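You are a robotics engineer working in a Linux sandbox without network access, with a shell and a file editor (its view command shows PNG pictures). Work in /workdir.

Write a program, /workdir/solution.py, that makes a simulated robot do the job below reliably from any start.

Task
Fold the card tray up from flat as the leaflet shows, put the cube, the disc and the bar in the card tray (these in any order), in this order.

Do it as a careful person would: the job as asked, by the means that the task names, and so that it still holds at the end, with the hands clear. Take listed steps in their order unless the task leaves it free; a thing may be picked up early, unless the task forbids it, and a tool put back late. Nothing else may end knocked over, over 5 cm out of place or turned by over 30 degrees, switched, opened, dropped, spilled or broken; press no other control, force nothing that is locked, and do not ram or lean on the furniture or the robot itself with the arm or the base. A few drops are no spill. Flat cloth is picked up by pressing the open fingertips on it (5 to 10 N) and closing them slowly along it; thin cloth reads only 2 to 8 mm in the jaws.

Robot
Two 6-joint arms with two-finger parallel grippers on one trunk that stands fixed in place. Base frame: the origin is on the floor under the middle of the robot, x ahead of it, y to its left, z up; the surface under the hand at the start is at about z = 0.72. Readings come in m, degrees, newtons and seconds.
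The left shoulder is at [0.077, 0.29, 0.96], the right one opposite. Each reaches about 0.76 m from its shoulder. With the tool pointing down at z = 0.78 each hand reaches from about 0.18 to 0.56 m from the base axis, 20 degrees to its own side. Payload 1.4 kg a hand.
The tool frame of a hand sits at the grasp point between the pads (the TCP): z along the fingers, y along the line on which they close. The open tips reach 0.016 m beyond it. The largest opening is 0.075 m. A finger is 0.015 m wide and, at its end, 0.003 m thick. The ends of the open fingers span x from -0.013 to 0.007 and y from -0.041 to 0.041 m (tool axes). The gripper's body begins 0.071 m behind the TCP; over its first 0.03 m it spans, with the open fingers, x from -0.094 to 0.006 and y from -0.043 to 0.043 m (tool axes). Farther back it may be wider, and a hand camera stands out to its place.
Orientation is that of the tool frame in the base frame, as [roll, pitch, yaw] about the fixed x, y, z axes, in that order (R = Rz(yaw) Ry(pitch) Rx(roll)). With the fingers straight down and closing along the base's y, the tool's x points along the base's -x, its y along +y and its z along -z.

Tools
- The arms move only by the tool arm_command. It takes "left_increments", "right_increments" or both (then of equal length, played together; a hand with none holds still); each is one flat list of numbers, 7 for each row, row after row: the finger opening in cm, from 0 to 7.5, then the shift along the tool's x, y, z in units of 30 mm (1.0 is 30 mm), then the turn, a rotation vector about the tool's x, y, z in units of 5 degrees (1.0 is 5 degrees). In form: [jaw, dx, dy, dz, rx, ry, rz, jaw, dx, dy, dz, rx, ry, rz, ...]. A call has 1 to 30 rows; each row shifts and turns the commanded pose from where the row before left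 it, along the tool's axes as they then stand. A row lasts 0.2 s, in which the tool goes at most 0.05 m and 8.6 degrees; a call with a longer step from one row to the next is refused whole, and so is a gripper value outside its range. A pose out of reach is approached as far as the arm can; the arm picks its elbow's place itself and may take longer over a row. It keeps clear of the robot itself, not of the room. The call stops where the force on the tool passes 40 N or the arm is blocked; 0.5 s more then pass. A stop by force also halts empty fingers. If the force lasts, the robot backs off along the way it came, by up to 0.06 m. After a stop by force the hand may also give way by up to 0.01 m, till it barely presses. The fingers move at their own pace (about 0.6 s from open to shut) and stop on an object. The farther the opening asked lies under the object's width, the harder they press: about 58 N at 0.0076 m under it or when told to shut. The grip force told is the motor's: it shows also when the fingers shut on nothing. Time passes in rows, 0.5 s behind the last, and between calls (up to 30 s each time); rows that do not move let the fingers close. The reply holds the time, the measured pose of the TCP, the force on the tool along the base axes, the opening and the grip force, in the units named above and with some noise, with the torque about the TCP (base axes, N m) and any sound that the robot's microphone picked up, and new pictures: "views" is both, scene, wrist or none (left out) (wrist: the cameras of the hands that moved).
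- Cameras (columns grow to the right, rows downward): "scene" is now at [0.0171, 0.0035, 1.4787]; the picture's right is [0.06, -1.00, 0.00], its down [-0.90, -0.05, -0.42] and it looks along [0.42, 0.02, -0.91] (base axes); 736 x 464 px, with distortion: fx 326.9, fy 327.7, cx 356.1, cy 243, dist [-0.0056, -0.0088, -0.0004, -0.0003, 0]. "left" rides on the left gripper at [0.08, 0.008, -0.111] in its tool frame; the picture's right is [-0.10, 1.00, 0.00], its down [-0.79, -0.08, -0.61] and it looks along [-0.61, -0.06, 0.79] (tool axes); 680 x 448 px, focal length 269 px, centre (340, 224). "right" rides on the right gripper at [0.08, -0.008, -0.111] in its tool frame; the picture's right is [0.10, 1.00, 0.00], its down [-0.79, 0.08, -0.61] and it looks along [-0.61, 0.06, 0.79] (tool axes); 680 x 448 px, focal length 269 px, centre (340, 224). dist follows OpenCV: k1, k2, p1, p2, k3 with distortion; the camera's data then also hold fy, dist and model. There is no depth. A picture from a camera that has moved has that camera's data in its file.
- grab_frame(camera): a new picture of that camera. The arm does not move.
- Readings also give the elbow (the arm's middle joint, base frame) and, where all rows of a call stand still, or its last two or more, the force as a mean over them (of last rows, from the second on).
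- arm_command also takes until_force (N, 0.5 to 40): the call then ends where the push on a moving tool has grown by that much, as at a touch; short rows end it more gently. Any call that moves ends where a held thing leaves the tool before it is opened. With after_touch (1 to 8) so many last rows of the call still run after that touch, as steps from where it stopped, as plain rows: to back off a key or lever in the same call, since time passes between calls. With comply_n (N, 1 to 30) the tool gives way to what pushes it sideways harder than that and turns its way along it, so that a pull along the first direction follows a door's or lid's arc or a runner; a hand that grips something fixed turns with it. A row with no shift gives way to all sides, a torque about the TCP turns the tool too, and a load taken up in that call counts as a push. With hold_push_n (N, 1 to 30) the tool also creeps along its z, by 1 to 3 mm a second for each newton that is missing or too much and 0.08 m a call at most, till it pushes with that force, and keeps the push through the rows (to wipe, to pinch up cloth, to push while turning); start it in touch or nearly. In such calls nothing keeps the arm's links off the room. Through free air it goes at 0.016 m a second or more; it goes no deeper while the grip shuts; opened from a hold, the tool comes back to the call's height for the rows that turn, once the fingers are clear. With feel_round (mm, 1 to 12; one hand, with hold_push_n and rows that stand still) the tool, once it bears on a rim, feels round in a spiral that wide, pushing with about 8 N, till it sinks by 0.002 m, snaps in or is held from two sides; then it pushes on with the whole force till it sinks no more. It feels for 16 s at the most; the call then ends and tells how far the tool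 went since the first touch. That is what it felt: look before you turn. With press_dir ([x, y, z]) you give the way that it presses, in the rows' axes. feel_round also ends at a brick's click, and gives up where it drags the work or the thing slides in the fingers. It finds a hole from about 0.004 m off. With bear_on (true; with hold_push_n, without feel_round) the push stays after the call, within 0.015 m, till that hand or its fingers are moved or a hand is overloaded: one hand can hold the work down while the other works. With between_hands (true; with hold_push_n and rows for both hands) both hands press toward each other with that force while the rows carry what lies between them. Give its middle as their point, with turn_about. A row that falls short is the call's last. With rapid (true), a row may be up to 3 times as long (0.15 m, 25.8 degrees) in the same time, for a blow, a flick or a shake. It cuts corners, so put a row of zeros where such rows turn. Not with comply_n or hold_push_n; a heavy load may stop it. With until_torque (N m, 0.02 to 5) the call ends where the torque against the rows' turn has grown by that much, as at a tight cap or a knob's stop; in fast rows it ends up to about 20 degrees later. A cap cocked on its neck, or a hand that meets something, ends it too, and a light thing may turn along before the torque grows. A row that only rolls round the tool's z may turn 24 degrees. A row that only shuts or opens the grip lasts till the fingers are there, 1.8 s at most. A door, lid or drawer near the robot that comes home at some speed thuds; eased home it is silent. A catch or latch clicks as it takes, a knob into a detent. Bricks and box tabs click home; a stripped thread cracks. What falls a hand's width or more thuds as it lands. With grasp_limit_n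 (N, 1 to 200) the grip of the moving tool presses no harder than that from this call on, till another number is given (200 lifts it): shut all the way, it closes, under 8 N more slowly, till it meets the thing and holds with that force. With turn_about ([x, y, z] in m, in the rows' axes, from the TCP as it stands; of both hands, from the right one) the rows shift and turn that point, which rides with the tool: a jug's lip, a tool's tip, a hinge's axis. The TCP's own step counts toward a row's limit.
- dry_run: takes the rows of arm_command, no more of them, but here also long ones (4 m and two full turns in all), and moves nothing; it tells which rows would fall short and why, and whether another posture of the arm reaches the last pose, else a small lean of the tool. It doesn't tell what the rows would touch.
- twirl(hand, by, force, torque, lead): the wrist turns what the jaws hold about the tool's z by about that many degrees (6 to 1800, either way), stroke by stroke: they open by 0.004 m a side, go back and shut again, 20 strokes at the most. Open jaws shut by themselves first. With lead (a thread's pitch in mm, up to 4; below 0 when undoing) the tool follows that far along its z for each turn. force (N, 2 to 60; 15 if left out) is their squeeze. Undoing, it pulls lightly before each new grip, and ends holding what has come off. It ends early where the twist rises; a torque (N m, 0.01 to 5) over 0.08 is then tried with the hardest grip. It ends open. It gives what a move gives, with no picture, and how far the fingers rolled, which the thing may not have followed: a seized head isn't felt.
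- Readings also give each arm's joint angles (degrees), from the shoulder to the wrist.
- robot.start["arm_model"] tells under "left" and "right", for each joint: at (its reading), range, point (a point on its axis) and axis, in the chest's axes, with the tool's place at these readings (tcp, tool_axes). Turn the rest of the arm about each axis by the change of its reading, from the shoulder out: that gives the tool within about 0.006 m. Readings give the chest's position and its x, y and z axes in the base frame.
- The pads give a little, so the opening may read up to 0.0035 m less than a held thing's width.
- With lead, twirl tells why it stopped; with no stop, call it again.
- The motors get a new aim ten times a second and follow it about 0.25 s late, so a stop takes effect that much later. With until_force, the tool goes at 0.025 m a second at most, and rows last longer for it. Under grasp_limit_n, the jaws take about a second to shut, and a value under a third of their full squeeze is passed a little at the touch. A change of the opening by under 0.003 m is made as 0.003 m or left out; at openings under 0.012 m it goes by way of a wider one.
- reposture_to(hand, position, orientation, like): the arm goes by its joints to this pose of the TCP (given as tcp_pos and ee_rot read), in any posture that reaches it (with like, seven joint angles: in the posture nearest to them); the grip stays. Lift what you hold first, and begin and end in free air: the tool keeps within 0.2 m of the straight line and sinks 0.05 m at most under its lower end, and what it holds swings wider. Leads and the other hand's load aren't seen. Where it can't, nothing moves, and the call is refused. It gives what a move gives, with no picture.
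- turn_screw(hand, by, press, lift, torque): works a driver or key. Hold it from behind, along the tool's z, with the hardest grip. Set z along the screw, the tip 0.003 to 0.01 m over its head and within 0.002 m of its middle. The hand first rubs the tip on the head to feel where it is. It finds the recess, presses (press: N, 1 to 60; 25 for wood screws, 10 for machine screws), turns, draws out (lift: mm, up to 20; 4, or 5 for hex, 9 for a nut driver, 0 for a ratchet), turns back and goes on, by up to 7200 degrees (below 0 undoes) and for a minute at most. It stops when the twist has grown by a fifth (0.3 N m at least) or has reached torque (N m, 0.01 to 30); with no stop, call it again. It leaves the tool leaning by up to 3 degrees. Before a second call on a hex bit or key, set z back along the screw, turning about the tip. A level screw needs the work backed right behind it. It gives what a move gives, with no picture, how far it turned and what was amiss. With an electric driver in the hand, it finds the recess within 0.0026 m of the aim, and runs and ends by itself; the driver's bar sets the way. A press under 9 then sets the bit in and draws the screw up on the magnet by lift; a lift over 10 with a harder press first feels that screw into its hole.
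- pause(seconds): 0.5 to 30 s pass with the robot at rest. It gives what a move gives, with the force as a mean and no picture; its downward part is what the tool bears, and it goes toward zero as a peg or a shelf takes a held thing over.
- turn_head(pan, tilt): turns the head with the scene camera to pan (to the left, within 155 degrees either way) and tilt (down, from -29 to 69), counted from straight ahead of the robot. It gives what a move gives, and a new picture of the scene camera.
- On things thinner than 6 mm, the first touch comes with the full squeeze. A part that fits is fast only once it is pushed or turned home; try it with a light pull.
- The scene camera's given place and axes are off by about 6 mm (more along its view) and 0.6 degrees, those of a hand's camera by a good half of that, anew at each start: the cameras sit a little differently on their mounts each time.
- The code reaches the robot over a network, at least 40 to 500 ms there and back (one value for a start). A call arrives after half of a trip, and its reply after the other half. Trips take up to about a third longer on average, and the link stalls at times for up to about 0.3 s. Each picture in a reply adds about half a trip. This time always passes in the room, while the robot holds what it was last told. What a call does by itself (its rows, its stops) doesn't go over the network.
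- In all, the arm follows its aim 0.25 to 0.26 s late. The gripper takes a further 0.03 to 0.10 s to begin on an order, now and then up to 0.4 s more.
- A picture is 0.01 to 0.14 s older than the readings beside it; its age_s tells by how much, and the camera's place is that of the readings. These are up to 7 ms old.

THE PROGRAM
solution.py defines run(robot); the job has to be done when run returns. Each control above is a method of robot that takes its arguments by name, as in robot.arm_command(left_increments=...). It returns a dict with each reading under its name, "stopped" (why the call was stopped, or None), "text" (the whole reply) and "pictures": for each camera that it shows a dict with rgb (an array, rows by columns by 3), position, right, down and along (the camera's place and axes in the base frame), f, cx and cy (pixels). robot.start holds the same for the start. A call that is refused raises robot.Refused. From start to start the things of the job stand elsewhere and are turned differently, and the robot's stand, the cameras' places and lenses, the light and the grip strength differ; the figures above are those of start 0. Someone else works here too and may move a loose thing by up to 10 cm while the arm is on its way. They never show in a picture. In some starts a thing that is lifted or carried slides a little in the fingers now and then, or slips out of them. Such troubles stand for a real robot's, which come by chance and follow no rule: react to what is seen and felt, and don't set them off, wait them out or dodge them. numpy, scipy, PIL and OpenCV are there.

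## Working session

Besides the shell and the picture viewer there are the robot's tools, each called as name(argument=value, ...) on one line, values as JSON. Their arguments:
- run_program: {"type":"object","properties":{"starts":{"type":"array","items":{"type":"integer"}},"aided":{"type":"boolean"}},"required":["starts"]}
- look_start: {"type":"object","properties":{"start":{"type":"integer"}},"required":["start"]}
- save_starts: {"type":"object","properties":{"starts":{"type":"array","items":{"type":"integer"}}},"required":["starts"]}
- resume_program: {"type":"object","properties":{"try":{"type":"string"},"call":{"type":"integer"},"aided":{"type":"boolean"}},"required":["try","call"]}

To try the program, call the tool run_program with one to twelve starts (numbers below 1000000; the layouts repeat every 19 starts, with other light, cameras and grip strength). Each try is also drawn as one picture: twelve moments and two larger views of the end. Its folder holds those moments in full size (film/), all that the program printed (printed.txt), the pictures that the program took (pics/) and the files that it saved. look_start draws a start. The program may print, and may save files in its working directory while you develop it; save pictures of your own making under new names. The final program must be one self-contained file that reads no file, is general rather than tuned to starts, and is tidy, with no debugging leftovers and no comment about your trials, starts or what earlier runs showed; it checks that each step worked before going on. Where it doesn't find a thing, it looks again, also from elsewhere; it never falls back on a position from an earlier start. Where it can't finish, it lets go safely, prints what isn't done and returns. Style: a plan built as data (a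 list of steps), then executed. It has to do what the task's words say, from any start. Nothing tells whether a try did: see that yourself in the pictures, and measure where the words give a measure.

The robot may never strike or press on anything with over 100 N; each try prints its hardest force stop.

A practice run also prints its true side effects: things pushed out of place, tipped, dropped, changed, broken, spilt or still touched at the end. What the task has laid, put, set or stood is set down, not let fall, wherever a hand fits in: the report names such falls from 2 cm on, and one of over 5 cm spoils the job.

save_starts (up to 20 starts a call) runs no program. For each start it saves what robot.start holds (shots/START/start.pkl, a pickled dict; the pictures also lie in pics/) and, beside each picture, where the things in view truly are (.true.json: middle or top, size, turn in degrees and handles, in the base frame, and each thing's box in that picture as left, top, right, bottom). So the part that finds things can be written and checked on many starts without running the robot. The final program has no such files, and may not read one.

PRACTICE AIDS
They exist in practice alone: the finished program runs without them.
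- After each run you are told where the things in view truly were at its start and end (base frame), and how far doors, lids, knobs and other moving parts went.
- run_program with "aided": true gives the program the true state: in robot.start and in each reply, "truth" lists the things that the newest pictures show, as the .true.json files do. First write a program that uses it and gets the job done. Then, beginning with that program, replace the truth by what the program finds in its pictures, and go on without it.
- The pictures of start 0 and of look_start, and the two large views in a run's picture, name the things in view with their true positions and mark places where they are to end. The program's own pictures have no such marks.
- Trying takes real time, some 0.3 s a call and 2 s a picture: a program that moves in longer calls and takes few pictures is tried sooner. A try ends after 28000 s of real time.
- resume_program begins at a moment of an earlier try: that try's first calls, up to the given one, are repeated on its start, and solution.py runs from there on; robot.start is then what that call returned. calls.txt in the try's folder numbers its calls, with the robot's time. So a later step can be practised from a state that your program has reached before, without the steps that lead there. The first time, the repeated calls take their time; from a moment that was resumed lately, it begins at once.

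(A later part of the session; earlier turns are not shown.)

```bash
cd /workdir/dev; cat f3*.py f4*.py
```

```text
# ---------------------------------------------------------------------------------------------------- seeing

class View:
    """A picture with its camera. In its hue, grey is 0, the table is near -1 and the card near +1.

    The camera's colour cast is judged from the hues of all its pictures so far, which are counted in tally.
    """

    def __init__(self, picture, tally):
        self.pos = np.array(picture['position'], float)
        self.R = Rotation.from_matrix(np.array([picture[k] for k in ('right', 'down', 'along')]).T).as_matrix()
        self.f = np.array([picture['f'], picture.get('fy', picture['f'])])
        self.c = np.array([picture['cx'], picture['cy']]) - 0.5
        self.dist, self.zoom = picture.get('dist'), self.f[0] * 0.005 / (self.pos[2] - TABLE)     # pixels for 5 mm
        smooth = cv2.GaussianBlur(picture['rgb'].astype(np.float32), (0, 0), 0.7)
        self.light = smooth.mean(2)
        hue = (smooth[..., 0] - smooth[..., 2]) / (smooth[..., 0] + smooth[..., 2] + 8)
        tally += np.convolve(np.histogram(hue[self.light > 40], len(tally), (-0.505, 0.505))[0], [1, 2, 3, 2, 1], 'same')
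        cast = max(range(-10, 16), key=lambda k: tally[29 + k] * (tally[72 + k] + 100)) / 100
        self.hue = (hue - cast) / 0.215
        self.open = np.ones(hue.shape, np.float32)

    def project(self, points, pos=None, R=None):
        d = (points - (self.pos if pos is None else pos)) @ (self.R if R is None else R)
        z = np.maximum(d[..., 2], 0.02)
        x, y = d[..., 0] / z, d[..., 1] / z
        if self.dist is not None:
            k1, k2, p1, p2, k3 = self.dist
            r = np.minimum(x * x + y * y, 3.0)
            g = 1 + r * (k1 + r * (k2 + r * k3))
            x, y = x * g + 2 * p1 * x * y + p2 * (r + 2 * x * x), y * g + p1 * (r + 2 * y * y) + 2 * p2 * x * y
        return np.stack([x, y], -1) * self.f + self.c

    @staticmethod
    def at(image, uv):
        return map_coordinates(image, [uv[..., 1], uv[..., 0]], order=1)

    def from_above(self, image, xs, ys, height=0.0):
        points = grid(xs, ys, [TABLE + height])
        return self.at(image, self.project(points)).reshape(len(xs), len(ys))

    def hide(self, centres, radii):
        """Leaves out what these balls cover."""
        depths = (centres - self.pos) @ self.R[:, 2]
        for uv, radius, depth in zip(self.project(centres), radii, depths):
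            if depth > radius + 0.03:
                cv2.circle(self.open, tuple(int(k) for k in uv), int(1.1 * self.f[0] * radius / depth), 0, -1)

    def hide_shelf(self):
        """Leaves out what lies behind the robot's own shelf."""
        rays = np.insert((np.dstack(np.indices(self.hue.shape)[::-1]) - self.c) / self.f, 2, 1, -1) @ self.R.T
        for z in SHELF.centre[2] + SHELF.half[2] * np.array(SIGNS):
            self.open[(rays[..., 2] < 0) & (self.pos[0] + (z - self.pos[2]) * rays[..., 0] / np.minimum(rays[..., 2], -1e-3) < SHELF.half[0])] = 0

    def outline(self, thing, points=None):
        """The thing's silhouette, and for each of its solids the corners that bound it."""
        uv = self.project(thing.points() if points is None else points).astype(np.float32)
        mask, hulls = np.zeros(self.hue.shape, np.uint8), []
        for solid in thing.solids():
            hulls.append(solid[cv2.convexHull(uv[solid], returnPoints=False)[:, 0]])
            cv2.fillConvexPoly(mask, (uv[hulls[-1]] * 16).astype(np.int32), 1, shift=4)
        return mask, hulls

    def card(self):
        return np.clip((self.hue - 0.2) / 0.7, -1, 1) * self.open

    def paper(self):
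        white = self.light > 1.35 * np.median(self.light[self.hue < -0.6])
        return np.where(self.hue > 0.5, 0.2, np.where(white & (self.hue > -0.5), 1, -0.7)).astype(np.float32) * self.open

    def grey(self):
        return np.clip((0.55 - np.abs(self.hue)) / 0.3, -1, 1).astype(np.float32)

    def part(self, kind):
        """Evidence of a black or a light grey part."""
        small = cv2.resize(self.light, None, fx=1 / self.zoom, fy=1 / self.zoom, interpolation=cv2.INTER_AREA).astype(np.uint8)
        shade = self.light / (cv2.resize(cv2.medianBlur(small, 31), self.light.shape[::-1]) + 1.0)
        grey, black = self.grey(), np.minimum(0.72 + 0.3 * np.minimum(self.hue, 0) - shade, 0.6 - self.hue) / 0.15
        evidence = np.maximum(black, np.minimum(grey, (1 - shade) / 0.15)) if kind.black else np.minimum(grey, -black)
        return np.clip(evidence, -1, 1).astype(np.float32) * self.open

    def without(self, boxes):
        """A mask of what these boxes leave free."""
        mask = np.ones(self.hue.shape, np.uint8)
        for box in boxes:
            uv = self.project(box.centre + cuboid(*box.half + 0.003) @ box.axes.T)
            cv2.fillConvexPoly(mask, cv2.convexHull(uv.astype(np.int32)), 0)
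        return mask


def table_top(view):
    """The part of the table top that the view shows, as a convex hull."""
    xs, ys = np.arange(0.1, 1.0, 0.005), np.arange(-0.7, 0.5, 0.005)
    hue = view.from_above(view.hue * view.open, xs, ys)
    coloured = cv2.morphologyEx((np.abs(hue) > 0.55).astype(np.uint8), cv2.MORPH_CLOSE, np.ones((3, 3)))
    labels = cv2.connectedComponents(cv2.morphologyEx(coloured, cv2.MORPH_OPEN, np.ones((5, 5))))[1]
    blue = (hue < -0.55) & (labels > 0)
    if blue.sum() < 1000:
        raise Trouble('the table is not in view')
    return Table(grid(xs, ys)[(blue & (labels == np.bincount(labels[blue]).argmax())).ravel()])


def covered(evidence, thing, points=None):
    """How much evidence the thing's silhouette covers, over pairs of a view and an image of evidence."""
    points, total = thing.points() if points is None else points, 0.0
    for view, image in evidence:
        mask = view.outline(thing, points)[0]
        total += cv2.mean(image, mask)[0] * cv2.countNonZero(mask)
    return total


def fitness(view, image):
    """Scores things by the evidence that they cover. Only their faces count against them."""
    fitting, against = [(view, np.maximum(image, 0) / 2)], [(view, np.minimum(image, 0) + np.maximum(image, 0) / 2)]
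    return lambda thing: covered(fitting, thing) + covered(against, thing, thing.face())


def climb(score, thing, sizes=(16, 8, 4, 2, 1)):
    """Shifts and turns a thing in ever smaller steps while its score grows."""
    best, lever = score(thing), norm(thing.corners()[:, :2]).max()
    for size in sizes:
        for _ in range(12):
            before = best
            for step, sign in product((*thing.frame.R.T[:2] / 1000, UP * 70 / lever), SIGNS):
                trial = thing.changed(sign * size * step)
                best, thing = max((best, thing), (score(trial), trial), key=lambda pair: pair[0])
            if best == before:
                break
    return thing


def sample(evidence, tray, spreads):
    """Draws trays around a guess, and again around the best of them, until they agree on what covers most evidence."""
    rng, size = np.random.default_rng(0), 3 + len(spreads)
    best = rng.normal(size=(100, size)) * 0.6
    best[0] = 0
    for _ in range(12):
        drawn = np.vstack([best[:5], rng.multivariate_normal(best.mean(0), 1.3 * np.cov(best.T) + 1e-3 * np.eye(size), 120)])
        best = drawn[np.argsort([30 * x @ x - covered(evidence, varied(tray, spreads, x)) for x in drawn])[:25]]
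    return varied(tray, spreads, best[0])


def varied(tray, spreads, x):
    """The tray shifted, turned and bent by multiples of what is to be expected."""
    return tray.changed(x[:3] * (0.015, 0.015, 5), {c: tray.angles[c] + k * spread for k, (c, spread) in zip(x[3:], spreads.items())})


def search(view, image, thing, span, yaws):
    """Slides the thing's silhouette, seen from above, over the evidence.

    Gives the thing at its best place and its score there: 1 if it covers evidence alone and has none around it.
    """
    extent, (x0, y0, _) = thing.corners(), thing.frame.pose
    cell, half, height = norm(extent).max() / 40000 + 0.001, 52, extent[:, 2].mean() / 1000
    steps, near = (np.arange(-n, n + 1) * cell for n in (half + round(span / cell), half))
    inner, outer = (view.from_above(i, x0 + steps, y0 + steps, height) for i in (image, view.grey() if isinstance(thing, Part) else image))
    found = []
    for yaw in yaws:
        turned = thing.changed(UP * yaw)
        shape, face = (view.from_above(view.outline(turned, points)[0].astype(np.float32), x0 + near, y0 + near, height)
                       for points in (turned.points(), turned.face()))
        rim = cv2.dilate(shape, np.ones((7, 7))) - shape
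        scores = (0.55 * cv2.matchTemplate(inner, face / (face.sum() + 1), cv2.TM_CCORR)
                  - 0.45 * cv2.matchTemplate(outer, rim / (rim.sum() + 1), cv2.TM_CCORR))
        _, score, _, (j, i) = cv2.minMaxLoc(scores)
        found.append((turned.changed((steps[i + half], steps[j + half], 0)), score))
    return max(found, key=lambda pair: pair[1])


def locate(view, image, thing, span, yaws):
    """Searches, searches again from the place found, which changes the perspective, and climbs."""
    thing, score = search(view, image, search(view, image, thing, span, yaws)[0], 0.03, (-4, 0, 4))
    return climb(fitness(view, image), thing, sizes=(8, 4, 2, 1)), score


def trace(view, tray, reach):
    """Finds the card's edge in a picture near its expected silhouette.

    Gives the weights of the tray's corners for each point of the edge, where each point was seen, the edge's normal
    there, and the number of points that should have been seen.
    """
    points = tray.points()
    (mask, hulls), corners = view.outline(tray), view.project(points)
    weights, normals, one = [], [], np.eye(len(points))
    for hull in hulls:
        for a, b in zip(hull, np.roll(hull, -1)):
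            count = int(norm(points[b] - points[a]) / 0.007)
            share = ((np.arange(count) + 1) / (count + 1))[:, None]
            weights.append(one[a] * (1 - share) + one[b] * share)
            normals.append(np.tile(unit(corners[b] - corners[a])[::-1] * (1, -1), (count, 1)))
    weights, normals = np.concatenate(weights), np.concatenate(normals)
    uv = view.project(weights @ points)
    free = np.all([(view.at(mask.astype(np.float32), uv + k * normals) < 0.1) & (view.at(view.open, uv + k * normals) > 0.9)
                   for k in (2, 4, 6)], 0)
    weights, normals, uv = weights[free], normals[free], uv[free]
    s = np.arange(-reach - 3, reach + 3.1, 0.5)
    hue = view.at(view.hue, uv[:, None] + s[None, :, None] * normals[:, None])
    inner, outer, step, s = hue[:, :-12], hue[:, 12:], hue[:, 4:-8] - hue[:, 8:-4], s[6:-6]
    score = step * ((inner > 0.6) & (outer < 0.3)) * (1 - 0.5 * (s / (reach + 1)) ** 2)
    i, k = np.arange(len(uv)), score.argmax(1)
    near = np.clip(k[:, None] + np.arange(-3, 4), 0, len(s) - 1)
    slope = np.maximum(step[i[:, None], near], 1e-3) ** 2
    shift = (slope * s[near]).sum(1) / slope.sum(1)
    found = score[i, k] > 0.35
    return weights[found], (uv + shift[:, None] * normals)[found], normals[found], len(uv)


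def refine(views, tray, spreads, reaches=(8, 5, 3, 3)):
    """Fits the tray's place and creases to its edges; gives it with the share of its edge that was seen in place."""
    posed, x = partial(varied, tray, spreads), np.zeros(3 + len(spreads))

    def misses(x):
        points = posed(x).points()
        return np.concatenate([((view.project(weights @ points) - seen) * normals).sum(1)
                               for view, (weights, seen, normals, _) in zip(views, traces)] + [2 * x])

    for reach in reaches:
        traces = [trace(view, posed(x), reach) for view in views]
        x = least_squares(misses, x, loss='soft_l1', f_scale=max(0.6, reach / 5), diff_step=None, max_nfev=8).x
    return posed(x), (np.abs(misses(x)[:-len(x)]) < 2).sum() / max(40, sum(t[3] for t in traces))


def fit_tray(views, tray, outcomes, span, yaws):
    """The tray that fits the views best, near its last place and with any of the outcomes; the last view shows it whole."""
    angles, evidence = tray.angles, [(view, view.card()) for view in views]
    spreads = {c: 2 for c in angles if abs(angles[c]) > 5} | {c: 4 for c in angles if c[0] == 'ear' and angles['wall', c[2]] > 57}
    spreads |= {c: 12 for c in angles if c[0] == 'wall' and angles[c] > 57} | dict.fromkeys(outcomes[0], 20)
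    spreads = {c: spread for c, spread in spreads.items() if c not in tray.fixed()}
    found = [climb(partial(covered, evidence), search(*evidence[-1], tray.changed(0, outcome), span, yaws)[0], sizes=(4, 2)) for outcome in outcomes]
    loose = {crease: spread for crease, spread in spreads.items() if spread > 5}
    return refine(views, sample(evidence, max(found, key=partial(covered, evidence)), loose), spreads)


def fingertip(light, guess):
    """Where the dark point of a finger lies in a picture, within some pixels of a guess."""
    zoom, half = 4, 26
    u0, v0 = np.round(guess).astype(int) - half
    patch = cv2.resize(light[v0:v0 + 2 * half, u0:u0 + 2 * half], None, fx=zoom, fy=zoom, interpolation=cv2.INTER_CUBIC)
    dark, bright = np.percentile(patch, 4), np.percentile(patch, 60)
    for _ in range(2):
        labels, boxes = cv2.connectedComponentsWithStats((patch < (dark + bright) / 2).astype(np.uint8))[1:3]
        rising = [k for k in range(1, len(boxes)) if boxes[k, 1] + boxes[k, 3] == len(patch) and boxes[k, 1] > 0]
        if not rising or bright < 1.25 * dark:
            return None
        finger = labels == max(rising, key=lambda k: boxes[k, 4])
        top = finger.any(1).argmax()
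        rows, point = finger[top + 4 * zoom:top + 10 * zoom], slice(top + 20 * zoom)
        if not len(rows) or not 3 * zoom < rows.sum(1).mean() < 16 * zoom:
            return None
        grown, shrunk = (f(finger.astype(np.uint8), np.ones((5 * zoom, 5 * zoom))) > 0 for f in (cv2.dilate, cv2.erode))
        dark = np.median(patch[point][shrunk[point]]) if shrunk[point].any() else dark
        bright = np.median(patch[~grown])
    u = np.nonzero(finger[top + 2 * zoom:top + 6 * zoom])[1].mean()
    return np.array([u0 + (u + 0.5) / zoom - 0.5, v0 + top / zoom - 0.5])


# ---------------------------------------------------------------------------------------------------- the arms

OPEN = 75.0
TIP = np.array([0.005, 0.0, 0.016])                 # between the points of the fingers, in tool axes
# Balls (x, y, z, radius) that cover the left hand, in tool axes: the finger on its +y side, shut, and its body.
FINGER = np.array([(0.001, 0.003, 0.011, 0.004), (-0.005, 0.006, -0.004, 0.009), (-0.015, 0.008, -0.025, 0.016),
                   (-0.027, 0.008, -0.046, 0.022)])
BODY = np.array([(0.087, 0.008, -0.122, 0.019), (0.045, 0, -0.125, 0.014), (-0.044, 0, -0.09, 0.04),
                 (-0.044, 0, -0.13, 0.04), (-0.044, 0, -0.18, 0.04),
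                 *[(x, y, -0.066, 0.012) for x in (-0.005, -0.045, -0.085) for y in (-0.053, 0.053)]])
WRIST = np.array([(0, 0, -0.071, 0.05), (-0.067, 0, 0, 0.038)])
RADII = np.concatenate([FINGER[:, 3], FINGER[:, 3], BODY[:, 3], WRIST[:, 3], [0.045] * 3])
FINGERS = 2 * len(FINGER)
SWING = {'left': (-90, 4), 'right': (-45, 90)}      # the arms stay in front of the robot
PARKED = {'left': np.array([-10.0, -22, 122, 68, 90, 0]), 'right': np.array([-25.0, -22, 122, 68, 90, 0])}


class Chain:
    """The six joints of an arm, sized from the model that the robot gives. Takes one pose or arrays of them."""
    USED = [0, 1, 3, 4, 5, 6]

    def __init__(self, start, hand):
        model, chest = start['arm_model'][hand], UP * round(start['chest position'][2], 3)
        sense = np.array([np.sign(model['axis'][0][2]), 1, 1, 1, 1, 1])
        q = np.array(model['at'])[self.USED] * sense
        self.range = np.sort(np.array(model['range'])[self.USED] * sense[:, None])
        self.range[0] = SWING[hand]
        points = np.array(model['point'])[self.USED] + chest
        self.foot = np.array([*points[0, :2], points[1, 2]])
        shoulder, elbow, wrist, centre = (points[1:5] - self.foot) @ rz(q[0])
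        self.out, self.upper, self.fore = shoulder[0], norm(elbow - shoulder), norm(wrist - elbow)
        self.bend = atan2(*(wrist - elbow)[::2]) - q[1] - q[2]
        self.drop, self.hand = (centre - wrist) @ ry(q[1:4].sum())[:, 2], np.zeros(3)
        self.hand = np.array(model['tool_axes']) @ (model['tcp'] + chest - self.forward(q)[0])

    def forward(self, q):
        """The TCP, the tool's axes, the places of shoulder, elbow, wrist and wrist centre, and the wrist's axes."""
        q = np.moveaxis(q, -1, 0)
        swing = rz(q[0])
        places = [self.foot + self.out * swing[..., 0]]
        for length, angle in ((self.upper, q[1]), (self.fore, q[1] + q[2] + self.bend), (self.drop, q[1:4].sum(0))):
            link = swing @ ry(angle)
            places.append(places[-1] + length * link[..., 2])
        R = link @ rx(q[4] - 90) @ rz(q[5])
        return places[-1] + R @ self.hand, R, np.stack(places, -2), link

    def inverse(self, p, R):
        """The joint angles for a pose, and a measure of the reach that is left (below 0: out of reach)."""
        centre = p - R @ self.hand - self.foot
        swing = atan2(centre[..., 1], centre[..., 0])
        M = rz(-swing) @ R
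        pitch = atan2(M[..., 0, 2], M[..., 2, 2]) % 360
        r = norm(centre[..., :2]) - self.out - self.drop * sin(pitch)
        z = centre[..., 2] - self.drop * cos(pitch)
        stretch = (r * r + z * z - self.upper ** 2 - self.fore ** 2) / (2 * self.upper * self.fore)
        elbow = np.degrees(np.arccos(np.clip(stretch, -1, 1)))
        lift = atan2(r, z) - atan2(self.fore * sin(elbow), self.upper + self.fore * cos(elbow))
        q = np.stack([swing, lift, elbow - self.bend, pitch - lift - elbow + self.bend,
                      np.degrees(np.arccos(np.clip(M[..., 1, 2], -1, 1))), atan2(M[..., 1, 0], M[..., 1, 1])], -1)
        return q, (1 - stretch) * 120

    def sag_torques(self, q):
        """What the arm's weight puts on its second to fifth joint."""
        _, R, places, link = self.forward(q)
        centres = np.concatenate([(places[..., 1:, :] + places[..., :-1, :]) / 2,
                                  places[..., 3:, :] + 0.11 * R[..., None, :, 2]], -2)
        borne = np.triu(np.ones((4, 4))) * (15, 10, 8, 7)
        levers = borne @ centres - borne.sum(1)[:, None] * places
        axes = link.swapaxes(-1, -2)[..., [1, 1, 1, 0], :]
        return axes[..., 1] * levers[..., 0] - axes[..., 0] * levers[..., 1]


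class Arm:
    """Turns an arm's readings into true poses, and true poses into aims.

    Its errors are the joints' offsets, the shift and tilt of its foot, the sag of four joints, and the shift and turn of
    its camera.
    """
    USUAL = np.concatenate([np.zeros(11), [0.04, 0.08, 0.5, 0.5], np.zeros(6)])
    SPREAD = np.array([1.5] * 3 + [2.5] * 3 + [0.005] * 3 + [0.8] * 2 + [0.04, 0.08, 0.4, 0.5] + [0.004] * 3 + [0.35] * 3)

    def __init__(self, start, hand):
        self.hand, self.chain, self.errors = hand, Chain(start, hand), self.USUAL
        self.body = BODY[:, :3] * (1, 1 if hand == 'left' else -1, 1)
        self.read(start)
        self.halt()
        self.jaw, self.tally = min(self.width, OPEN), np.zeros(101)
        self.lens = self.view(start['pictures'][hand]).mount

    def read(self, reply):
        R = Rotation.from_euler('xyz', reply[f'{self.hand}_ee_rot'], degrees=True).as_matrix()
        self.q = self.chain.inverse(np.array(reply[f'{self.hand}_tcp_pos']), R)[0]
        self.push, self.grip = reply[f'{self.hand}_ft_force'][2], reply[f'{self.hand}_grip_force']
        self.width = reply[f'{self.hand}_gripper_width'] * 1000

    def halt(self):
        """Notes that the robot holds the arm where it is. What it is told otherwise is the aim, plus slack and lead."""
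        self.aim = self.told = self.q
        self.slack = self.lead = np.zeros(6)

    def joint_errors(self, errors, torques):
        return errors[:6] + (errors[11:15] * torques) @ np.eye(6)[1:5]

    def true(self, q, errors=None, torques=None):
        """What the chain gives, where it truly is at these joint readings."""
        errors = self.errors if errors is None else errors
        bent = self.joint_errors(errors, self.chain.sag_torques(q) if torques is None else torques)
        p, R, places, link = self.chain.forward(q + bent)
        tilt, foot = rot([*errors[9:11], 0]), self.chain.foot
        return (p - foot) @ tilt.T + foot + errors[6:9], tilt @ R, (places - foot) @ tilt.T + foot + errors[6:9], tilt @ link

    def solve(self, p, R):
        """The joint aims for true poses of the TCP, and the degrees that they have to spare."""
        tilt, foot = rot([*self.errors[9:11], 0]), self.chain.foot
        q, spare = self.chain.inverse((p - foot - self.errors[6:9]) @ tilt + foot, tilt.T @ R)
        q = q - self.joint_errors(self.errors, self.chain.sag_torques(q))
        return q, np.minimum(spare, self.spare(q))

    def spare(self, q):
        return np.minimum(q - self.chain.range[:, 0], self.chain.range[:, 1] - q).min(-1)

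    def tip(self, q):
        p, R = self.true(q)[:2]
        return p + R @ TIP, R

    def balls(self, q, jaw):
        """The centres of the balls that cover hand and forearm."""
        p, R, places, link = self.true(q)
        finger = FINGER[:, :3] + np.multiply.outer(jaw, [(0, 0.0005, 0)])
        hand = [p[..., None, :] + part @ R.swapaxes(-1, -2) for part in (finger, finger * (1, -1, 1), self.body)]
        wrist = places[..., 3:, :] + WRIST[:, :3] @ link.swapaxes(-1, -2)
        forearm = np.array([(3, 0), (2, 1), (1, 2)]) / 3 @ places[..., 1:3, :]
        return np.concatenate([*hand, wrist, forearm], -2)

    def room(self, q, jaw, boxes, others=None):
        """How many mm the arm keeps from the table (but for its fingers), from boxes and from the other arm's balls."""
        balls = self.balls(q, jaw)
        gaps = [(balls[..., FINGERS:, 2] - RADII[FINGERS:]).min(-1) - TABLE + 0.004]
        gaps += [(box.distance(balls) - RADII).min(-1) - 0.01 for box in (SHELF, *SHOULDERS)]
        gaps += [(box.distance(balls) - RADII).min(-1) for box in boxes]
        if others is not None:
            gaps.append((norm(balls[..., None, :] - others[..., None, :, :]) - RADII - RADII[:, None]).min((-1, -2)) - 0.012)
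        return np.min(gaps, 0) * 1000

    def view(self, picture):
        """A view of the hand's camera, from where that camera truly is."""
        view, (p, R) = View(picture, self.tally), self.chain.forward(self.q)[:2]
        view.q, view.torques, view.width = self.q, self.chain.sag_torques(self.q), self.width
        view.mount = R.T @ (view.pos - p), R.T @ view.R
        view.pos, view.R = self.camera(view, self.errors)
        return view

    @staticmethod
    def mount(view, errors):
        return view.mount[0] + errors[15:18], rot(errors[18:21]) @ view.mount[1]

    def camera(self, view, errors):
        p, R = self.true(view.q, errors, view.torques)[:2]
        pos, axes = self.mount(view, errors)
        return p + R @ pos, R @ axes

    def fingertips(self, view, errors):
        """Where the hand's camera should see the points of the fingers."""
        return view.project(np.array([TIP + (0, side * (view.width / 2000 + 0.0025), 0) for side in SIGNS]), *self.mount(view, errors))


class Head:
    """The scene camera. Its errors are a shift and a turn."""
    USUAL, SPREAD = np.zeros(6), np.array([0.005, 0.005, 0.008, 0.5, 0.5, 0.5])

    def __init__(self):
        self.errors, self.tally = self.USUAL, np.zeros(101)

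    def view(self, picture):
        view = View(picture, self.tally)
        view.mount = view.pos, view.R
        view.pos, view.R = self.camera(view, self.errors)
        return view

    @staticmethod
    def camera(view, errors):
        return view.mount[0] + errors[:3], rot(errors[3:]) @ view.mount[1]


def calibrate(edges, tips, tray):
    """Fits the errors of arms and head, and the blank's place, to edges (carrier, view, trace) and fingertips (arm, view, pixels).

    Gives the blank and how many pixels the edges of each view still miss it by.
    """
    carriers = list(dict.fromkeys(carrier for carrier, _, _ in edges))
    ends = np.cumsum([3] + [len(carrier.USUAL) for carrier in carriers])

    def unpack(x):
        shift, *parts = np.split(x, ends[:-1])
        return {c: c.USUAL + c.SPREAD * part for c, part in zip(carriers, parts)}, tray.changed(shift * (0.02, 0.02, 2))

    def edge_misses(errors, moved):
        points = moved.points()
        return [((view.project(weights @ points, *carrier.camera(view, errors[carrier])) - seen) * normals).sum(1)
                for carrier, view, (weights, seen, normals, _) in edges]

    def misses(x):
        errors, moved = unpack(x)
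        fingers = [5 * (arm.fingertips(view, errors[arm]) - seen).ravel() for arm, view, seen in tips if arm in errors]
        return np.concatenate([5 * m / (1 + m * m / 4) ** 0.25 / len(m) ** 0.5 for m in edge_misses(errors, moved)] + fingers + [x])

    errors, moved = unpack(least_squares(misses, np.zeros(ends[-1]), method='lm', max_nfev=14 * ends[-1], ftol=1e-4).x)
    for carrier in carriers:
        carrier.errors = errors[carrier]
    return moved, np.array([np.median(np.abs(m)) for m in edge_misses(errors, moved)])
```

```bash
cd /workdir/dev; cat f5*.py f6*.py
```

```text
# ---------------------------------------------------------------------------------------------------- moving

FIRM = 200                                          # the grip without a limit
FRICTION = np.array([0.07, 0.22, 0.12, 0.42, 0.4, 0.5])     # the degrees by which the joints trail what they are told
STIFFNESS = 2.2                                     # N for each mm that a hand is aimed below what it bears on


@dataclass
class Stop:
    """A waypoint in a thing's frame."""
    place: tuple                # of the point between the fingertips
    R: np.ndarray               # the tool's axes
    gap: float                  # the opening, in mm
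    finger: int = 0             # with 1 or -1, place is that of the fingertip on this side
    pace: float = 22            # mm for each row on the way here; a degree counts as 3 mm
    rest: int = 0               # rows that stand still here
    grip: float = 0             # the fingers shut with this force; gap is then only what is expected
    squeeze: float = 0          # or they close in steps until they press with this force, and then stay as they are
    press: float = 0            # the hand bears down with this force
    wait: float = 0             # seconds to stay here
    settle: bool = False        # the hand is brought exactly here, in free air
    centre: bool = False        # the stops that follow shift to where the shut fingers have found the card
    until_click: bool = False   # left out once the tabs have clicked

    def tcp(self):
        return self.place - self.R @ (TIP * 1000 + (0, self.finger * (self.gap / 2 + 1), 0))

    def moved(self, shift, R):
        return replace(self, place=R @ self.place + shift, R=R @ self.R)


def placed(stops, frame):
    """The TCP's places and axes in the world at these stops; for an array of frames, a row of them for each."""
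    return frame.world([stop.tcp() for stop in stops]), frame.R[..., None, :, :] @ np.array([stop.R for stop in stops])


class Hands:
    """Moves the arms, one at a time, and takes pictures."""

    def __init__(self, robot):
        self.robot, self.heard, self.mover = robot, [], None
        self.arms = [Arm(robot.start, hand) for hand in HANDS]
        self.cameras = {'scene': Head(), **dict(zip(HANDS, self.arms))}

    def other(self, arm):
        return self.arms[arm is self.arms[0]]

    def call(self, control, **arguments):
        try:
            reply = getattr(self.robot, control)(**arguments)
        except self.robot.Refused as refusal:
            raise Trouble(str(refusal))
        if 'left_tcp_pos' in reply:
            for arm in self.arms:
                arm.read(reply)
        self.heard += ['click'] * reply['text'].count('click')
        return reply

    def view(self, camera):
        """A new picture, without what the arms hide."""
        view = self.cameras[camera].view(self.call('grab_frame', camera=camera)['pictures'][camera])
        view.hide_shelf()
        for arm in self.arms:
            view.hide(arm.balls(arm.q, arm.width), RADII + 0.003)
        return view

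    def play(self, arm, rows, limit=FIRM, **options):
        """Plays rows of six joint aims and an opening. Fingers that are not told to grip may lose touch on the way."""
        self.mover = arm
        while len(rows):
            chunk, rows = rows[:30], rows[30:]
            slacks = list(accumulate(np.diff(chunk[:, :6], axis=0, prepend=[arm.aim]), initial=arm.slack,
                                     func=lambda slack, step: np.clip(slack + step, -FRICTION, FRICTION)))[1:]
            told = chunk[:, :6] + slacks + arm.lead
            p, R = arm.chain.forward(np.vstack([arm.told, told]))[:2]
            back = R[:-1].swapaxes(1, 2)
            steps = np.column_stack([chunk[:, 6] / 10, apply(back, np.diff(p, axis=0)) / 0.03, rotvec(back @ R[1:]) / 5])
            options[f'{arm.hand}_increments'] = steps.round(6).ravel().tolist()
            reply, other = self.call('arm_command', grasp_limit_n=limit, **options), self.other(arm)
            arm.aim, arm.jaw, arm.told, arm.slack, bearing = chunk[-1, :6], chunk[-1, 6], told[-1], slacks[-1], other.aim
            for halted in self.arms if reply['stopped'] else [arm] if 'out of reach' in reply['text'] else []:
                halted.halt()
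            slipped = re.search(r'row (\d+).*left the tool', reply['stopped'] or '')
            if slipped and arm.jaw:
                self.play(other, np.array([[*bearing, other.jaw]]))
                self.mover, rows = arm, np.vstack([chunk[int(slipped[1]) - 1:], rows])
            elif arm.aim is arm.q:
                raise Trouble(f'the {arm.hand} arm was held up: {reply["stopped"] or "out of reach"}')

    def line(self, arm, start, p, R, stop):
        """The rows from an earlier row straight to a pose of the TCP."""
        (p0, R0), jaw = arm.true(np.array(start[:6]))[:2], start[6] or stop.gap
        turning = rotvec(R @ R0.T)
        count = int(1 + max(max(1000 * norm(p - p0), 3 * norm(turning)) / stop.pace, norm(turning) / 6.5))
        share = np.minimum(np.arange(1, count + stop.rest + 1) / count, 1)[:, None]
        q, spare = arm.solve(p0 + share * (p - p0), Rotation.from_rotvec(share * turning, degrees=True).as_matrix() @ R0)
        if spare.min() < -3:
            raise Trouble(f'the {arm.hand} hand cannot reach')
        return np.hstack([q, (jaw + share * (stop.gap - jaw) * (not stop.squeeze)) * (not stop.grip)])

    def settle(self, arm):
        """Leads the joints by what they fall short of their aims."""
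        for _ in range(3):
            if norm(arm.tip(arm.q)[0] - arm.tip(arm.aim)[0]) > 0.0015:
                arm.lead = np.clip(arm.lead + 0.8 * (arm.aim - arm.q), -2.5, 2.5)
                self.play(arm, np.tile([*arm.aim, arm.jaw], (3, 1)))

    def follow(self, arm, frame, stops):
        """Goes from stop to stop in straight lines, in as few calls as what is to be felt and done there allows."""
        rows, sink, shift = [], 0.0, 0.0
        for before, stop, following, p, R in zip(stops[:1] + stops, stops, stops[1:] + [None], *placed(stops, frame)):
            if stop.until_click and len(self.heard) > 1:
                continue
            p, limit = p + shift, stop.grip or FIRM
            rows.append(self.line(arm, rows[-1][-1] if rows else [*arm.aim, arm.jaw], p - UP * sink * (stop.press > 0), R, stop))
            if not (following is None or stop.press or stop.wait or stop.settle or stop.grip > before.grip or stop.grip > following.grip):
                continue
            self.play(arm, np.concatenate(rows), limit)
            rows = []
            if stop.grip and stop.gap and not stop.gap * 0.3 < arm.width < stop.gap + 8:
                raise Trouble(f'the {arm.hand} hand does not hold what it should')
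            if stop.settle:
                self.settle(arm)
            for _ in range(5 if stop.press else 0):
                if abs(stop.press - arm.push) > 3:
                    sink += np.clip((stop.press - arm.push) / STIFFNESS, -5, 5) / 1000
                    self.play(arm, self.line(arm, [*arm.aim, arm.jaw], p - UP * sink, R, replace(stop, rest=0)), limit)
            while stop.squeeze > before.squeeze and arm.jaw > stop.gap + (2 if arm.grip > stop.squeeze else -4):
                self.play(arm, np.array([[*arm.aim, arm.jaw - 3.2]]))
            if stop.wait:
                self.call('pause', seconds=stop.wait)
            if stop.centre:
                shift = shift + R[:, 1] * (R[:, 1] @ (arm.tip(arm.q)[0] - arm.tip(arm.aim)[0]))

    def travel(self, arm, goal, jaw, boxes):
        """Goes by the joints to an aim, by way of another where something is in the way."""
        other = self.other(arm)
        room = partial(arm.room, jaw=max(jaw, arm.width), boxes=boxes, others=other.balls(other.q, other.width))
        share = np.linspace(0, 1, 16)[:, None]
        wanted = np.minimum(20, np.concatenate([room(arm.aim) - 2 + 40 * share, room(goal) - 2 + 40 * share[::-1]])[:, 0])
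        detours = np.random.default_rng(0).normal(size=(400, 6)) * np.linspace(0, 1, 400)[:, None] * (30, 30, 30, 30, 15, 40)
        for via in (arm.aim + goal) / 2 + detours:
            way = np.concatenate([arm.aim + share * (via - arm.aim), via + share * (goal - via)])
            if arm.spare(via) > min(3, arm.spare(arm.aim)) and np.all(room(way) >= wanted):
                break
        else:
            raise Trouble(f'the {arm.hand} arm finds no free way')
        p, R = arm.chain.forward(way)[:2]
        lengths = np.maximum(norm(np.diff(p, axis=0)) / 0.035, norm(rotvec(R[:-1].swapaxes(1, 2) @ R[1:])) / 6.5)
        marks = np.cumsum(np.r_[0, lengths + 1e-9])
        steps = np.r_[np.linspace(0, marks[-1], int(marks[-1]) + 2)[1:], marks[-1], marks[-1]]
        self.play(arm, np.column_stack([*[np.interp(steps, marks, joint) for joint in way.T], np.full(len(steps), jaw)]))
        if norm(arm.true(arm.q)[0] - arm.true(goal)[0]) > 0.025:
            raise Trouble(f'the {arm.hand} arm did not get there')

    def withdraw(self, arm):
        """Sets down what a hand may hold, opens it a little and draws it back out of the work."""
        here, R = arm.tip(arm.q)
        if arm.jaw == 0 and arm.width > 1.5:
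            with suppress(Trouble):
                down = self.line(arm, [*arm.aim, 0], here * (1, 1, 0) + UP * TABLE - R @ TIP, R, Stop(here, R, 0, pace=4, grip=FIRM))
                self.play(arm, down, until_force=8)
            here, R = arm.tip(arm.q)
        loose = Stop(WORLD.local(here), R, np.clip(arm.width + 14, 30, OPEN), rest=4)
        self.follow(arm, WORLD, [loose])
        for way in (-R[:, 2], UP, unit(UP - R[:, 2] + unit(arm.chain.foot - here))) if loose.place[2] < 120 else ():
            with suppress(Trouble):
                return self.follow(arm, WORLD, [replace(loose, place=loose.place + way * (130 - loose.place[2]), pace=12, rest=0)])


# ---------------------------------------------------------------------------------------------------- the folds
# Each fold is a list of stops in the tray's frame; those at an end are written for the end at +x.
# A crease springs back to about 0.6 of the angle that it is held at, so each is taken well past square.

SQUARE = 82                                         # a wall that rests at this angle is creased enough


def on_wall(side, x, radius, angle):
    return np.array([x, side * (SIDE + radius * cos(angle)), CARD / 2 + radius * sin(angle)])


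def along_wall(side, angle, axes):
    """The tool's axes with the fingers parallel to a long wall at this angle."""
    return rx(side * (angle - 90)) @ axes


def pinch_stops(side, x, y, axes):
    """Makes stops for the inner fingertip at a place on the base, with the hand rolled inward."""
    inner = -side * int(np.sign(axes[1, 1]))
    return lambda z, roll, gap, **more: Stop((x, side * y, z), rx(side * roll) @ axes, gap, inner, **more)


def pry(side, angle, x, axes):
    """Pins the base with one fingertip, pinches the wall's edge with the other and rolls the hand."""
    at, near = (pinch_stops(side, x, SIDE - y, axes) for y in (11, 8))
    wide, sure = WALL * cos(angle) + 18, np.interp(angle, (3, 11), (15, 27))
    rolls = [*np.linspace(-3, sure, 2 + int(sure / 10)), sure + 4, sure + 8]
    return [at(85, -3, wide), at(12 + angle, -3, wide, pace=14, rest=1, settle=True), at(-3, -3, wide, pace=4, press=25),
            *[near(-3, roll, wide - 12, pace=7, press=25, squeeze=10, wait=12 * (roll >= sure)) for roll in rolls],
            near(1, rolls[-1], 72, rest=3), at(15, rolls[-1], 72), at(85, 0, 72)]


def erect(side, angle, x, axes):
    """Slides a finger under the pried wall, grips its faces and turns it over."""
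    scoop, outer = np.clip(angle + 35, 59, 85), side * int(np.sign(axes[1, 1]))
    under = np.maximum(on_wall(side, x, 25, angle) + (0, side * 21 * sin(scoop), 1.5 - 21 * cos(scoop)), (-np.inf, -np.inf, 3))
    beside, R = under + (0, side * 10, 0), along_wall(side, scoop, axes)

    def at(radius, angle, gap=CARD, **more):
        return Stop(on_wall(side, x, radius, angle), along_wall(side, angle, axes), gap, **more)

    return [Stop(beside - 95 * R[:, 2], R, 40, outer), Stop(beside + 4 * UP, R, 40, outer, pace=12, rest=1, settle=True),
            Stop(under, R, 20, outer, pace=4, rest=1), at(25, scoop, grip=FIRM, pace=4, rest=3),
            *[at(31, a, grip=FIRM, pace=15, press=10, wait=15 * (a == 122)) for a in (90, 106, 122, 98, 74)],
            at(31, 74, 40, rest=3), at(90, 74, 40)]


def take_wall(side, angle, x, axes):
    """The stops above a standing wall, around it and gripping it."""
    around = Stop(on_wall(side, x, 26, angle), along_wall(side, angle, axes), 36, pace=12)
    return (replace(around, place=on_wall(side, x, 95, angle), pace=22), replace(around, rest=1, settle=True),
            replace(around, gap=CARD, grip=FIRM, rest=4))


def crease(side, angle, x, axes, angles=(98, 114, 130, 146, 126, 106)):
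    """Grips the standing wall and holds it far over for a while."""
    def at(radius, angle, gap=CARD, **more):
        return Stop(on_wall(side, x, radius, angle), along_wall(side, angle, axes), gap, **more)

    return [*take_wall(side, angle, x, axes), *[at(23, a, grip=FIRM, pace=15, wait=30 * (a > 140)) for a in (*angles, 87)],
            at(24, 87, 40, rest=3), at(90, 87, 40)]


def straighten(side, angle, x, axes):
    """Brings back a creased wall that has been pushed outward."""
    return crease(side, angle, x, axes, (96, 96))


def pitch(side, angle, x, axes):
    """Stands the tray on its end panel, which bends that panel's crease, and sets it down again."""
    (above, around, gripping), hinge = take_wall(side, angle, x, axes), np.array([END_CREASES['outer'], 0, 0])
    tipped = [replace(gripping.moved(hinge - ry(b) @ hinge + UP * b / 40, ry(b)), rest=b in (0, 68)) for b in (17, 34, 51, 68, 51, 34, 17, 0)]
    return [above, around, gripping, *tipped, replace(around, rest=3, settle=False), above]


def swing_ear(side, wall, angle, heading, tilt):
    """Grips an ear lightly and swings it in about its crease."""
    radius = 44 if heading else 38

    def at(angle, gap=CARD, z=28, lean=88, **more):
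        upright = rx(side * (lean - 90))
        place = upright @ (radius * cos(angle), -side * radius * sin(angle), z) + (EAR, side * SIDE, CARD / 2)
        return Stop(place, upright @ tool(heading - side * max(angle, 8), tilt), gap, **more)

    return [at(angle, 36, 100, wall), at(angle, 36, lean=wall, pace=12, rest=1, settle=True), at(max(angle, 8), grip=12, pace=5, rest=4),
            *[at(a, grip=12, pace=19, wait=30 * (a == 152)) for a in (*range(32, 153, 24), 132, 112, 90) if a > angle],
            at(90, 30, rest=3), at(90, 30, 100)]


def roll_over(angles, heading, tilt):
    """Raises the end panel, rolls it over the ears with the leading finger and pinches its tabs into their slots."""
    lead, outer = int(sin(heading)), angles[0]

    def at(x, z, roll, gap, finger=lead, **more):
        return Stop((x, -5 * lead, z), ry(roll) @ tool(heading, tilt), gap, finger, **more)

    if sum(angles[1:]) < 45:
        behind = 116 + 112 * cos(outer)
        stops = [at(behind, 130, 20, 12), at(behind, 111 * sin(outer) - 30, 20, 12, pace=15, rest=1, settle=True)]
        stops += [at(102 + 109 * cos(a), 111 * sin(a) - np.interp(a, (30, 90), (30, 20)), 20, 12, pace=9) for a in np.linspace(outer, 90, 5)]
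        stops += [at(92, 91, 20, 40, pace=6), at(83, 89, 20, 40, pace=5), at(75, 84, 20, 40, pace=5), at(69, 77, 20, 40, pace=5),
                  at(66, 68, 20, 46, pace=5), at(65, 59, 20, 48, pace=5)]
    else:                                           # it has sprung back: the other finger raises it, and the top is creased anew
        behind = 112 + 53 * cos(outer)
        stops = [at(behind, 110, 34, 60, -lead), at(behind, 42 * sin(outer), 34, 60, -lead, pace=12, rest=1, settle=True)]
        stops += [at(97 + 48 * cos(a), 3 + 44 * sin(a), 34, 60, -lead, pace=7) for a in np.linspace(outer, 90, 4)]
        stops += [at(97, 54, 34, 15, -lead, pace=4, rest=2), at(97, 36, 34, 15, -lead, pace=3, rest=2, wait=5),
                  at(97, 46, 34, 15, -lead, pace=4), at(97, 40, 25, 44, -lead, pace=4)]
    stops += [at(64, 50, 15, 47, pace=7), at(66, 41, 10, 44, pace=7), at(68, 24, 4, 38, pace=5), at(68, 9, 0, 34, pace=5, rest=1),
              at(95, 13, 0, 9, 0, grip=35, pace=2.2, rest=3, wait=10, centre=True)]
    for gap in (7.8, 7, 8.4, 6, 7.5):               # a light pinch holds the tabs over their slots and draws them down
        stops += [at(95, 18, 0, 14, 0, rest=4, until_click=True), at(95, 18, 0, gap, 0, rest=4, until_click=True),
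                  at(95, 5, 0, gap, 0, pace=1.3, rest=1, wait=1, until_click=True)]
    return stops + [at(95, 10, 0, 35, 0, rest=4), at(95, 85, 0, 35, 0), *lock(heading, tilt)[1:]]


def lock(heading, tilt, x=94):
    """Presses on the rolled end until its tabs click home."""
    at = partial(Stop, R=tool(heading, tilt), gap=0, grip=FIRM)
    y = -3 * sin(heading)
    return [at((x, y, 100)), at((x, y, 66), rest=4, settle=True), at((x, y, 46), pace=4, rest=2, press=27), at((x, y, 100))]


def hold(x, heading, tilt):
    """Holds the tray down with open fingers."""
    at = partial(Stop, R=tool(heading, tilt), gap=40)
    return [at((x, 0, 130)), at((x, 0, 12), pace=15, rest=1), at((x, 0, -3), pace=3, press=22)]


@dataclass
class Work:
    """A piece of work on the tray, with the ways to do it in the order of preference."""
    folds: list                 # lists of stops for the working hand
    outcomes: list              # the angles that it may leave; first the wanted ones
    holds: tuple = ((),)        # lists of stops for the other hand, if that has to hold the tray
    mark: tuple = None          # the mark that it is to earn for the tray


def at_end(end, ways):
    return [[stop.moved(0, rz(90 - 90 * end)) for stop in stops] for stops in ways]


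def stances(tilts, xs=(0, 30, -30, 60, -60)):
    return [(x, tool(heading, tilt)) for tilt, x, heading in product(tilts, xs, (180, 0))]


def between(tray, crease, wanted):
    return [{crease: angle} for angle in np.linspace(wanted, tray.angles[crease], 2 + int(abs(wanted - tray.angles[crease]) / 25))]


def wall_work(tray, side):
    angle, square = tray.angles['wall', side], straighten if ('square', side) in tray.marks else crease
    fold, result = (pry, angle + 13) if angle < 21 else (erect, 72) if angle < 57 else (square, 87)
    folds = [fold(side, angle, *stance) for stance in stances((5, 13, 21, 29))]
    return Work(folds, between(tray, ('wall', side), result), mark=('square', side))


def ear_work(tray, end, side):
    ear = ('ear', end, side)
    folds = [swing_ear(side * end, tray.angles['wall', side], min(tray.angles[ear], 60), heading, tilt)
             for tilt, heading in product((10, 18, 26), (180, 0))]
    holds = [hold(-132, heading, tilt) for tilt, heading in product((24, 34), (40, -40, 10, -10, 70, -70))]
    return Work(at_end(end, folds), between(tray, ear, 90), at_end(end, holds), ear)


def pitch_work(tray, end):
    folds = [pitch(side * end, tray.angles['wall', side], x, tool(heading, lean * cos(heading)))
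             for lean, x, side, heading in product((20, 32, 44), (60, 40), SIGNS, (180, 0))]
    return Work(at_end(end, folds), between(tray, ('outer', end), 31))


def end_work(tray, end):
    creases = [(name, end) for name in END_CREASES]
    folds = [roll_over([tray.angles[c] for c in creases], heading, tilt) for tilt, heading in product((12, 20, 28), (90, -90))]
    holds = [hold(-55, heading, tilt) for tilt, heading in product((29, 22), (20, -20, 0, 40, -40))]
    outcomes = [dict(zip(creases, angles)) for angles in ((90, 90, 90), (52, 56, 37), (50, 3, 3), (31, 0, 0))]
    return Work(at_end(end, folds), outcomes, at_end(end, holds), ('locked', end))


# Each stage gives the works of its kind that can come next, the most urgent first; it is done when there are none.

def wall_stage(tray, least):
    sides = [side for side in SIGNS if tray.angles['wall', side] < least]
    sides.sort(key=lambda side: (not 4 < tray.angles['wall', side] < 57, ('square', side) in tray.marks))
    return [wall_work(tray, side) for side in sides]


def ear_stage(tray):
    return [ear_work(tray, end, side) for end, side in product(SIGNS, SIGNS)
            if ('ear', end, side) not in tray.fixed() and tray.angles['top', end] < 30]


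def end_stage(tray):
    ends = [end for end in SIGNS if ('locked', end) not in tray.marks]
    return (wall_stage(tray, 79) or ear_stage(tray) or [end_work(tray, end) for end in ends if tray.angles['outer', end] > 20]
            or [pitch_work(tray, end) for end in ends])


STAGES = {'stand the long walls up': partial(wall_stage, least=57), 'crease the long walls square': partial(wall_stage, least=SQUARE),
          'swing the ears in': ear_stage, 'roll the ends over and lock their tabs': end_stage}


def ahead(stage, tray, work):
    """This work and those that would follow it from its stage on, if each turns out as wanted."""
    stages = list(STAGES.values())
    while work:
        yield work
        tray = tray.changed(0, work.outcomes[0])
        tray = tray.marked(work.mark) if min(work.outcomes[0].values()) > SQUARE else tray
        work = next((work for later in stages[stages.index(stage):] for work in later(tray)), None)


# ---------------------------------------------------------------------------------------------------- the grips
# A grip is three stops in a thing's frame: above it, around or just over it, and holding it.

def pressing(x, R):
    """A hold by friction, to slide the flat blank along; it cannot turn it."""
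    at = partial(Stop, R=R, gap=70)
    return at((x, 0, 75)), at((x, 0, 11), pace=12, rest=1), at((x, 0, 0), pace=4, press=14)


def tray_grips(tray):
    walls = [(side, tray.angles['wall', side]) for side in SIGNS if tray.angles['wall', side] > 50]
    return ([take_wall(*wall, *stance) for stance in stances((10, 22, 34), (0, 35, -35)) for wall in walls]
            or [pressing(x, tool(heading, tilt)) for tilt, x, heading in product((5, 20), (0, 40, -40), range(0, 360, 45))])


def part_grip(part, heading, tilt, along=0):
    """The more the hand leans, the higher it takes the part, so that its camera clears the table."""
    height = np.interp(tilt, (51, 56), (part.size[2] / 3 - 0.5, part.size[2] - 7))
    around = Stop(rz(heading) @ (tilt / 5.5 - 5, 0, 0) + (along, 0, height), tool(heading, tilt), part.size[1] + 24, pace=10)
    return (replace(around, place=around.place + UP * 65, pace=22), replace(around, rest=1, settle=True),
            replace(around, gap=part.size[1], grip=FIRM, rest=5))


def part_grips(part):
    askew = [0] if isinstance(part, Disc) else [0, 15, -15]
    return [part_grip(part, heading + off, tilt)
            for tilt, off, heading in product((0, 12, 24, 34, 44, 51), askew, range(0, 360, max(part.period, 30)))]


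def far_grips(part):
    """Grips at the end of the arms' reach, by which a part may turn in the fingers; they only serve to fetch it nearer."""
    spare = (part.size[0] - part.size[1]) / 2
    headings = [heading for heading in range(0, 360, 10) if not spare or abs(wrap(heading, 180)) <= 50]
    grips = [part_grip(part, heading, tilt, -0.9 * spare * np.sign(cos(heading)))
             for tilt, heading in product((44, 51, 55), sorted(headings, key=lambda heading: abs(wrap(heading, part.period))))]
    return [(replace(above, gap=OPEN), replace(around, gap=OPEN), holding) for above, around, holding in grips]


def carry(grip, start, goal, lift):
    """The stops, in the world's frame, that take a thing from one pose to another."""
    above, around, holding = grip
    poses = np.linspace(start, goal, 2 + int(max(norm(goal[:2] - start[:2]) / 0.04, abs(goal[2] - start[2]) / 20)))

    def at(stop, pose, z=0, **more):
        return replace(stop.moved((*pose[:2] * 1000, z), rz(pose[2])), **more)

    return [*[at(stop, start) for stop in grip], *[at(holding, pose, lift, pace=13 if lift else 7, rest=0) for pose in poses],
            at(holding, goal, lift / 5, pace=13, rest=0), at(holding, goal, pace=4, rest=1), at(around, goal, rest=3, settle=False),
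            at(above, goal)]
```

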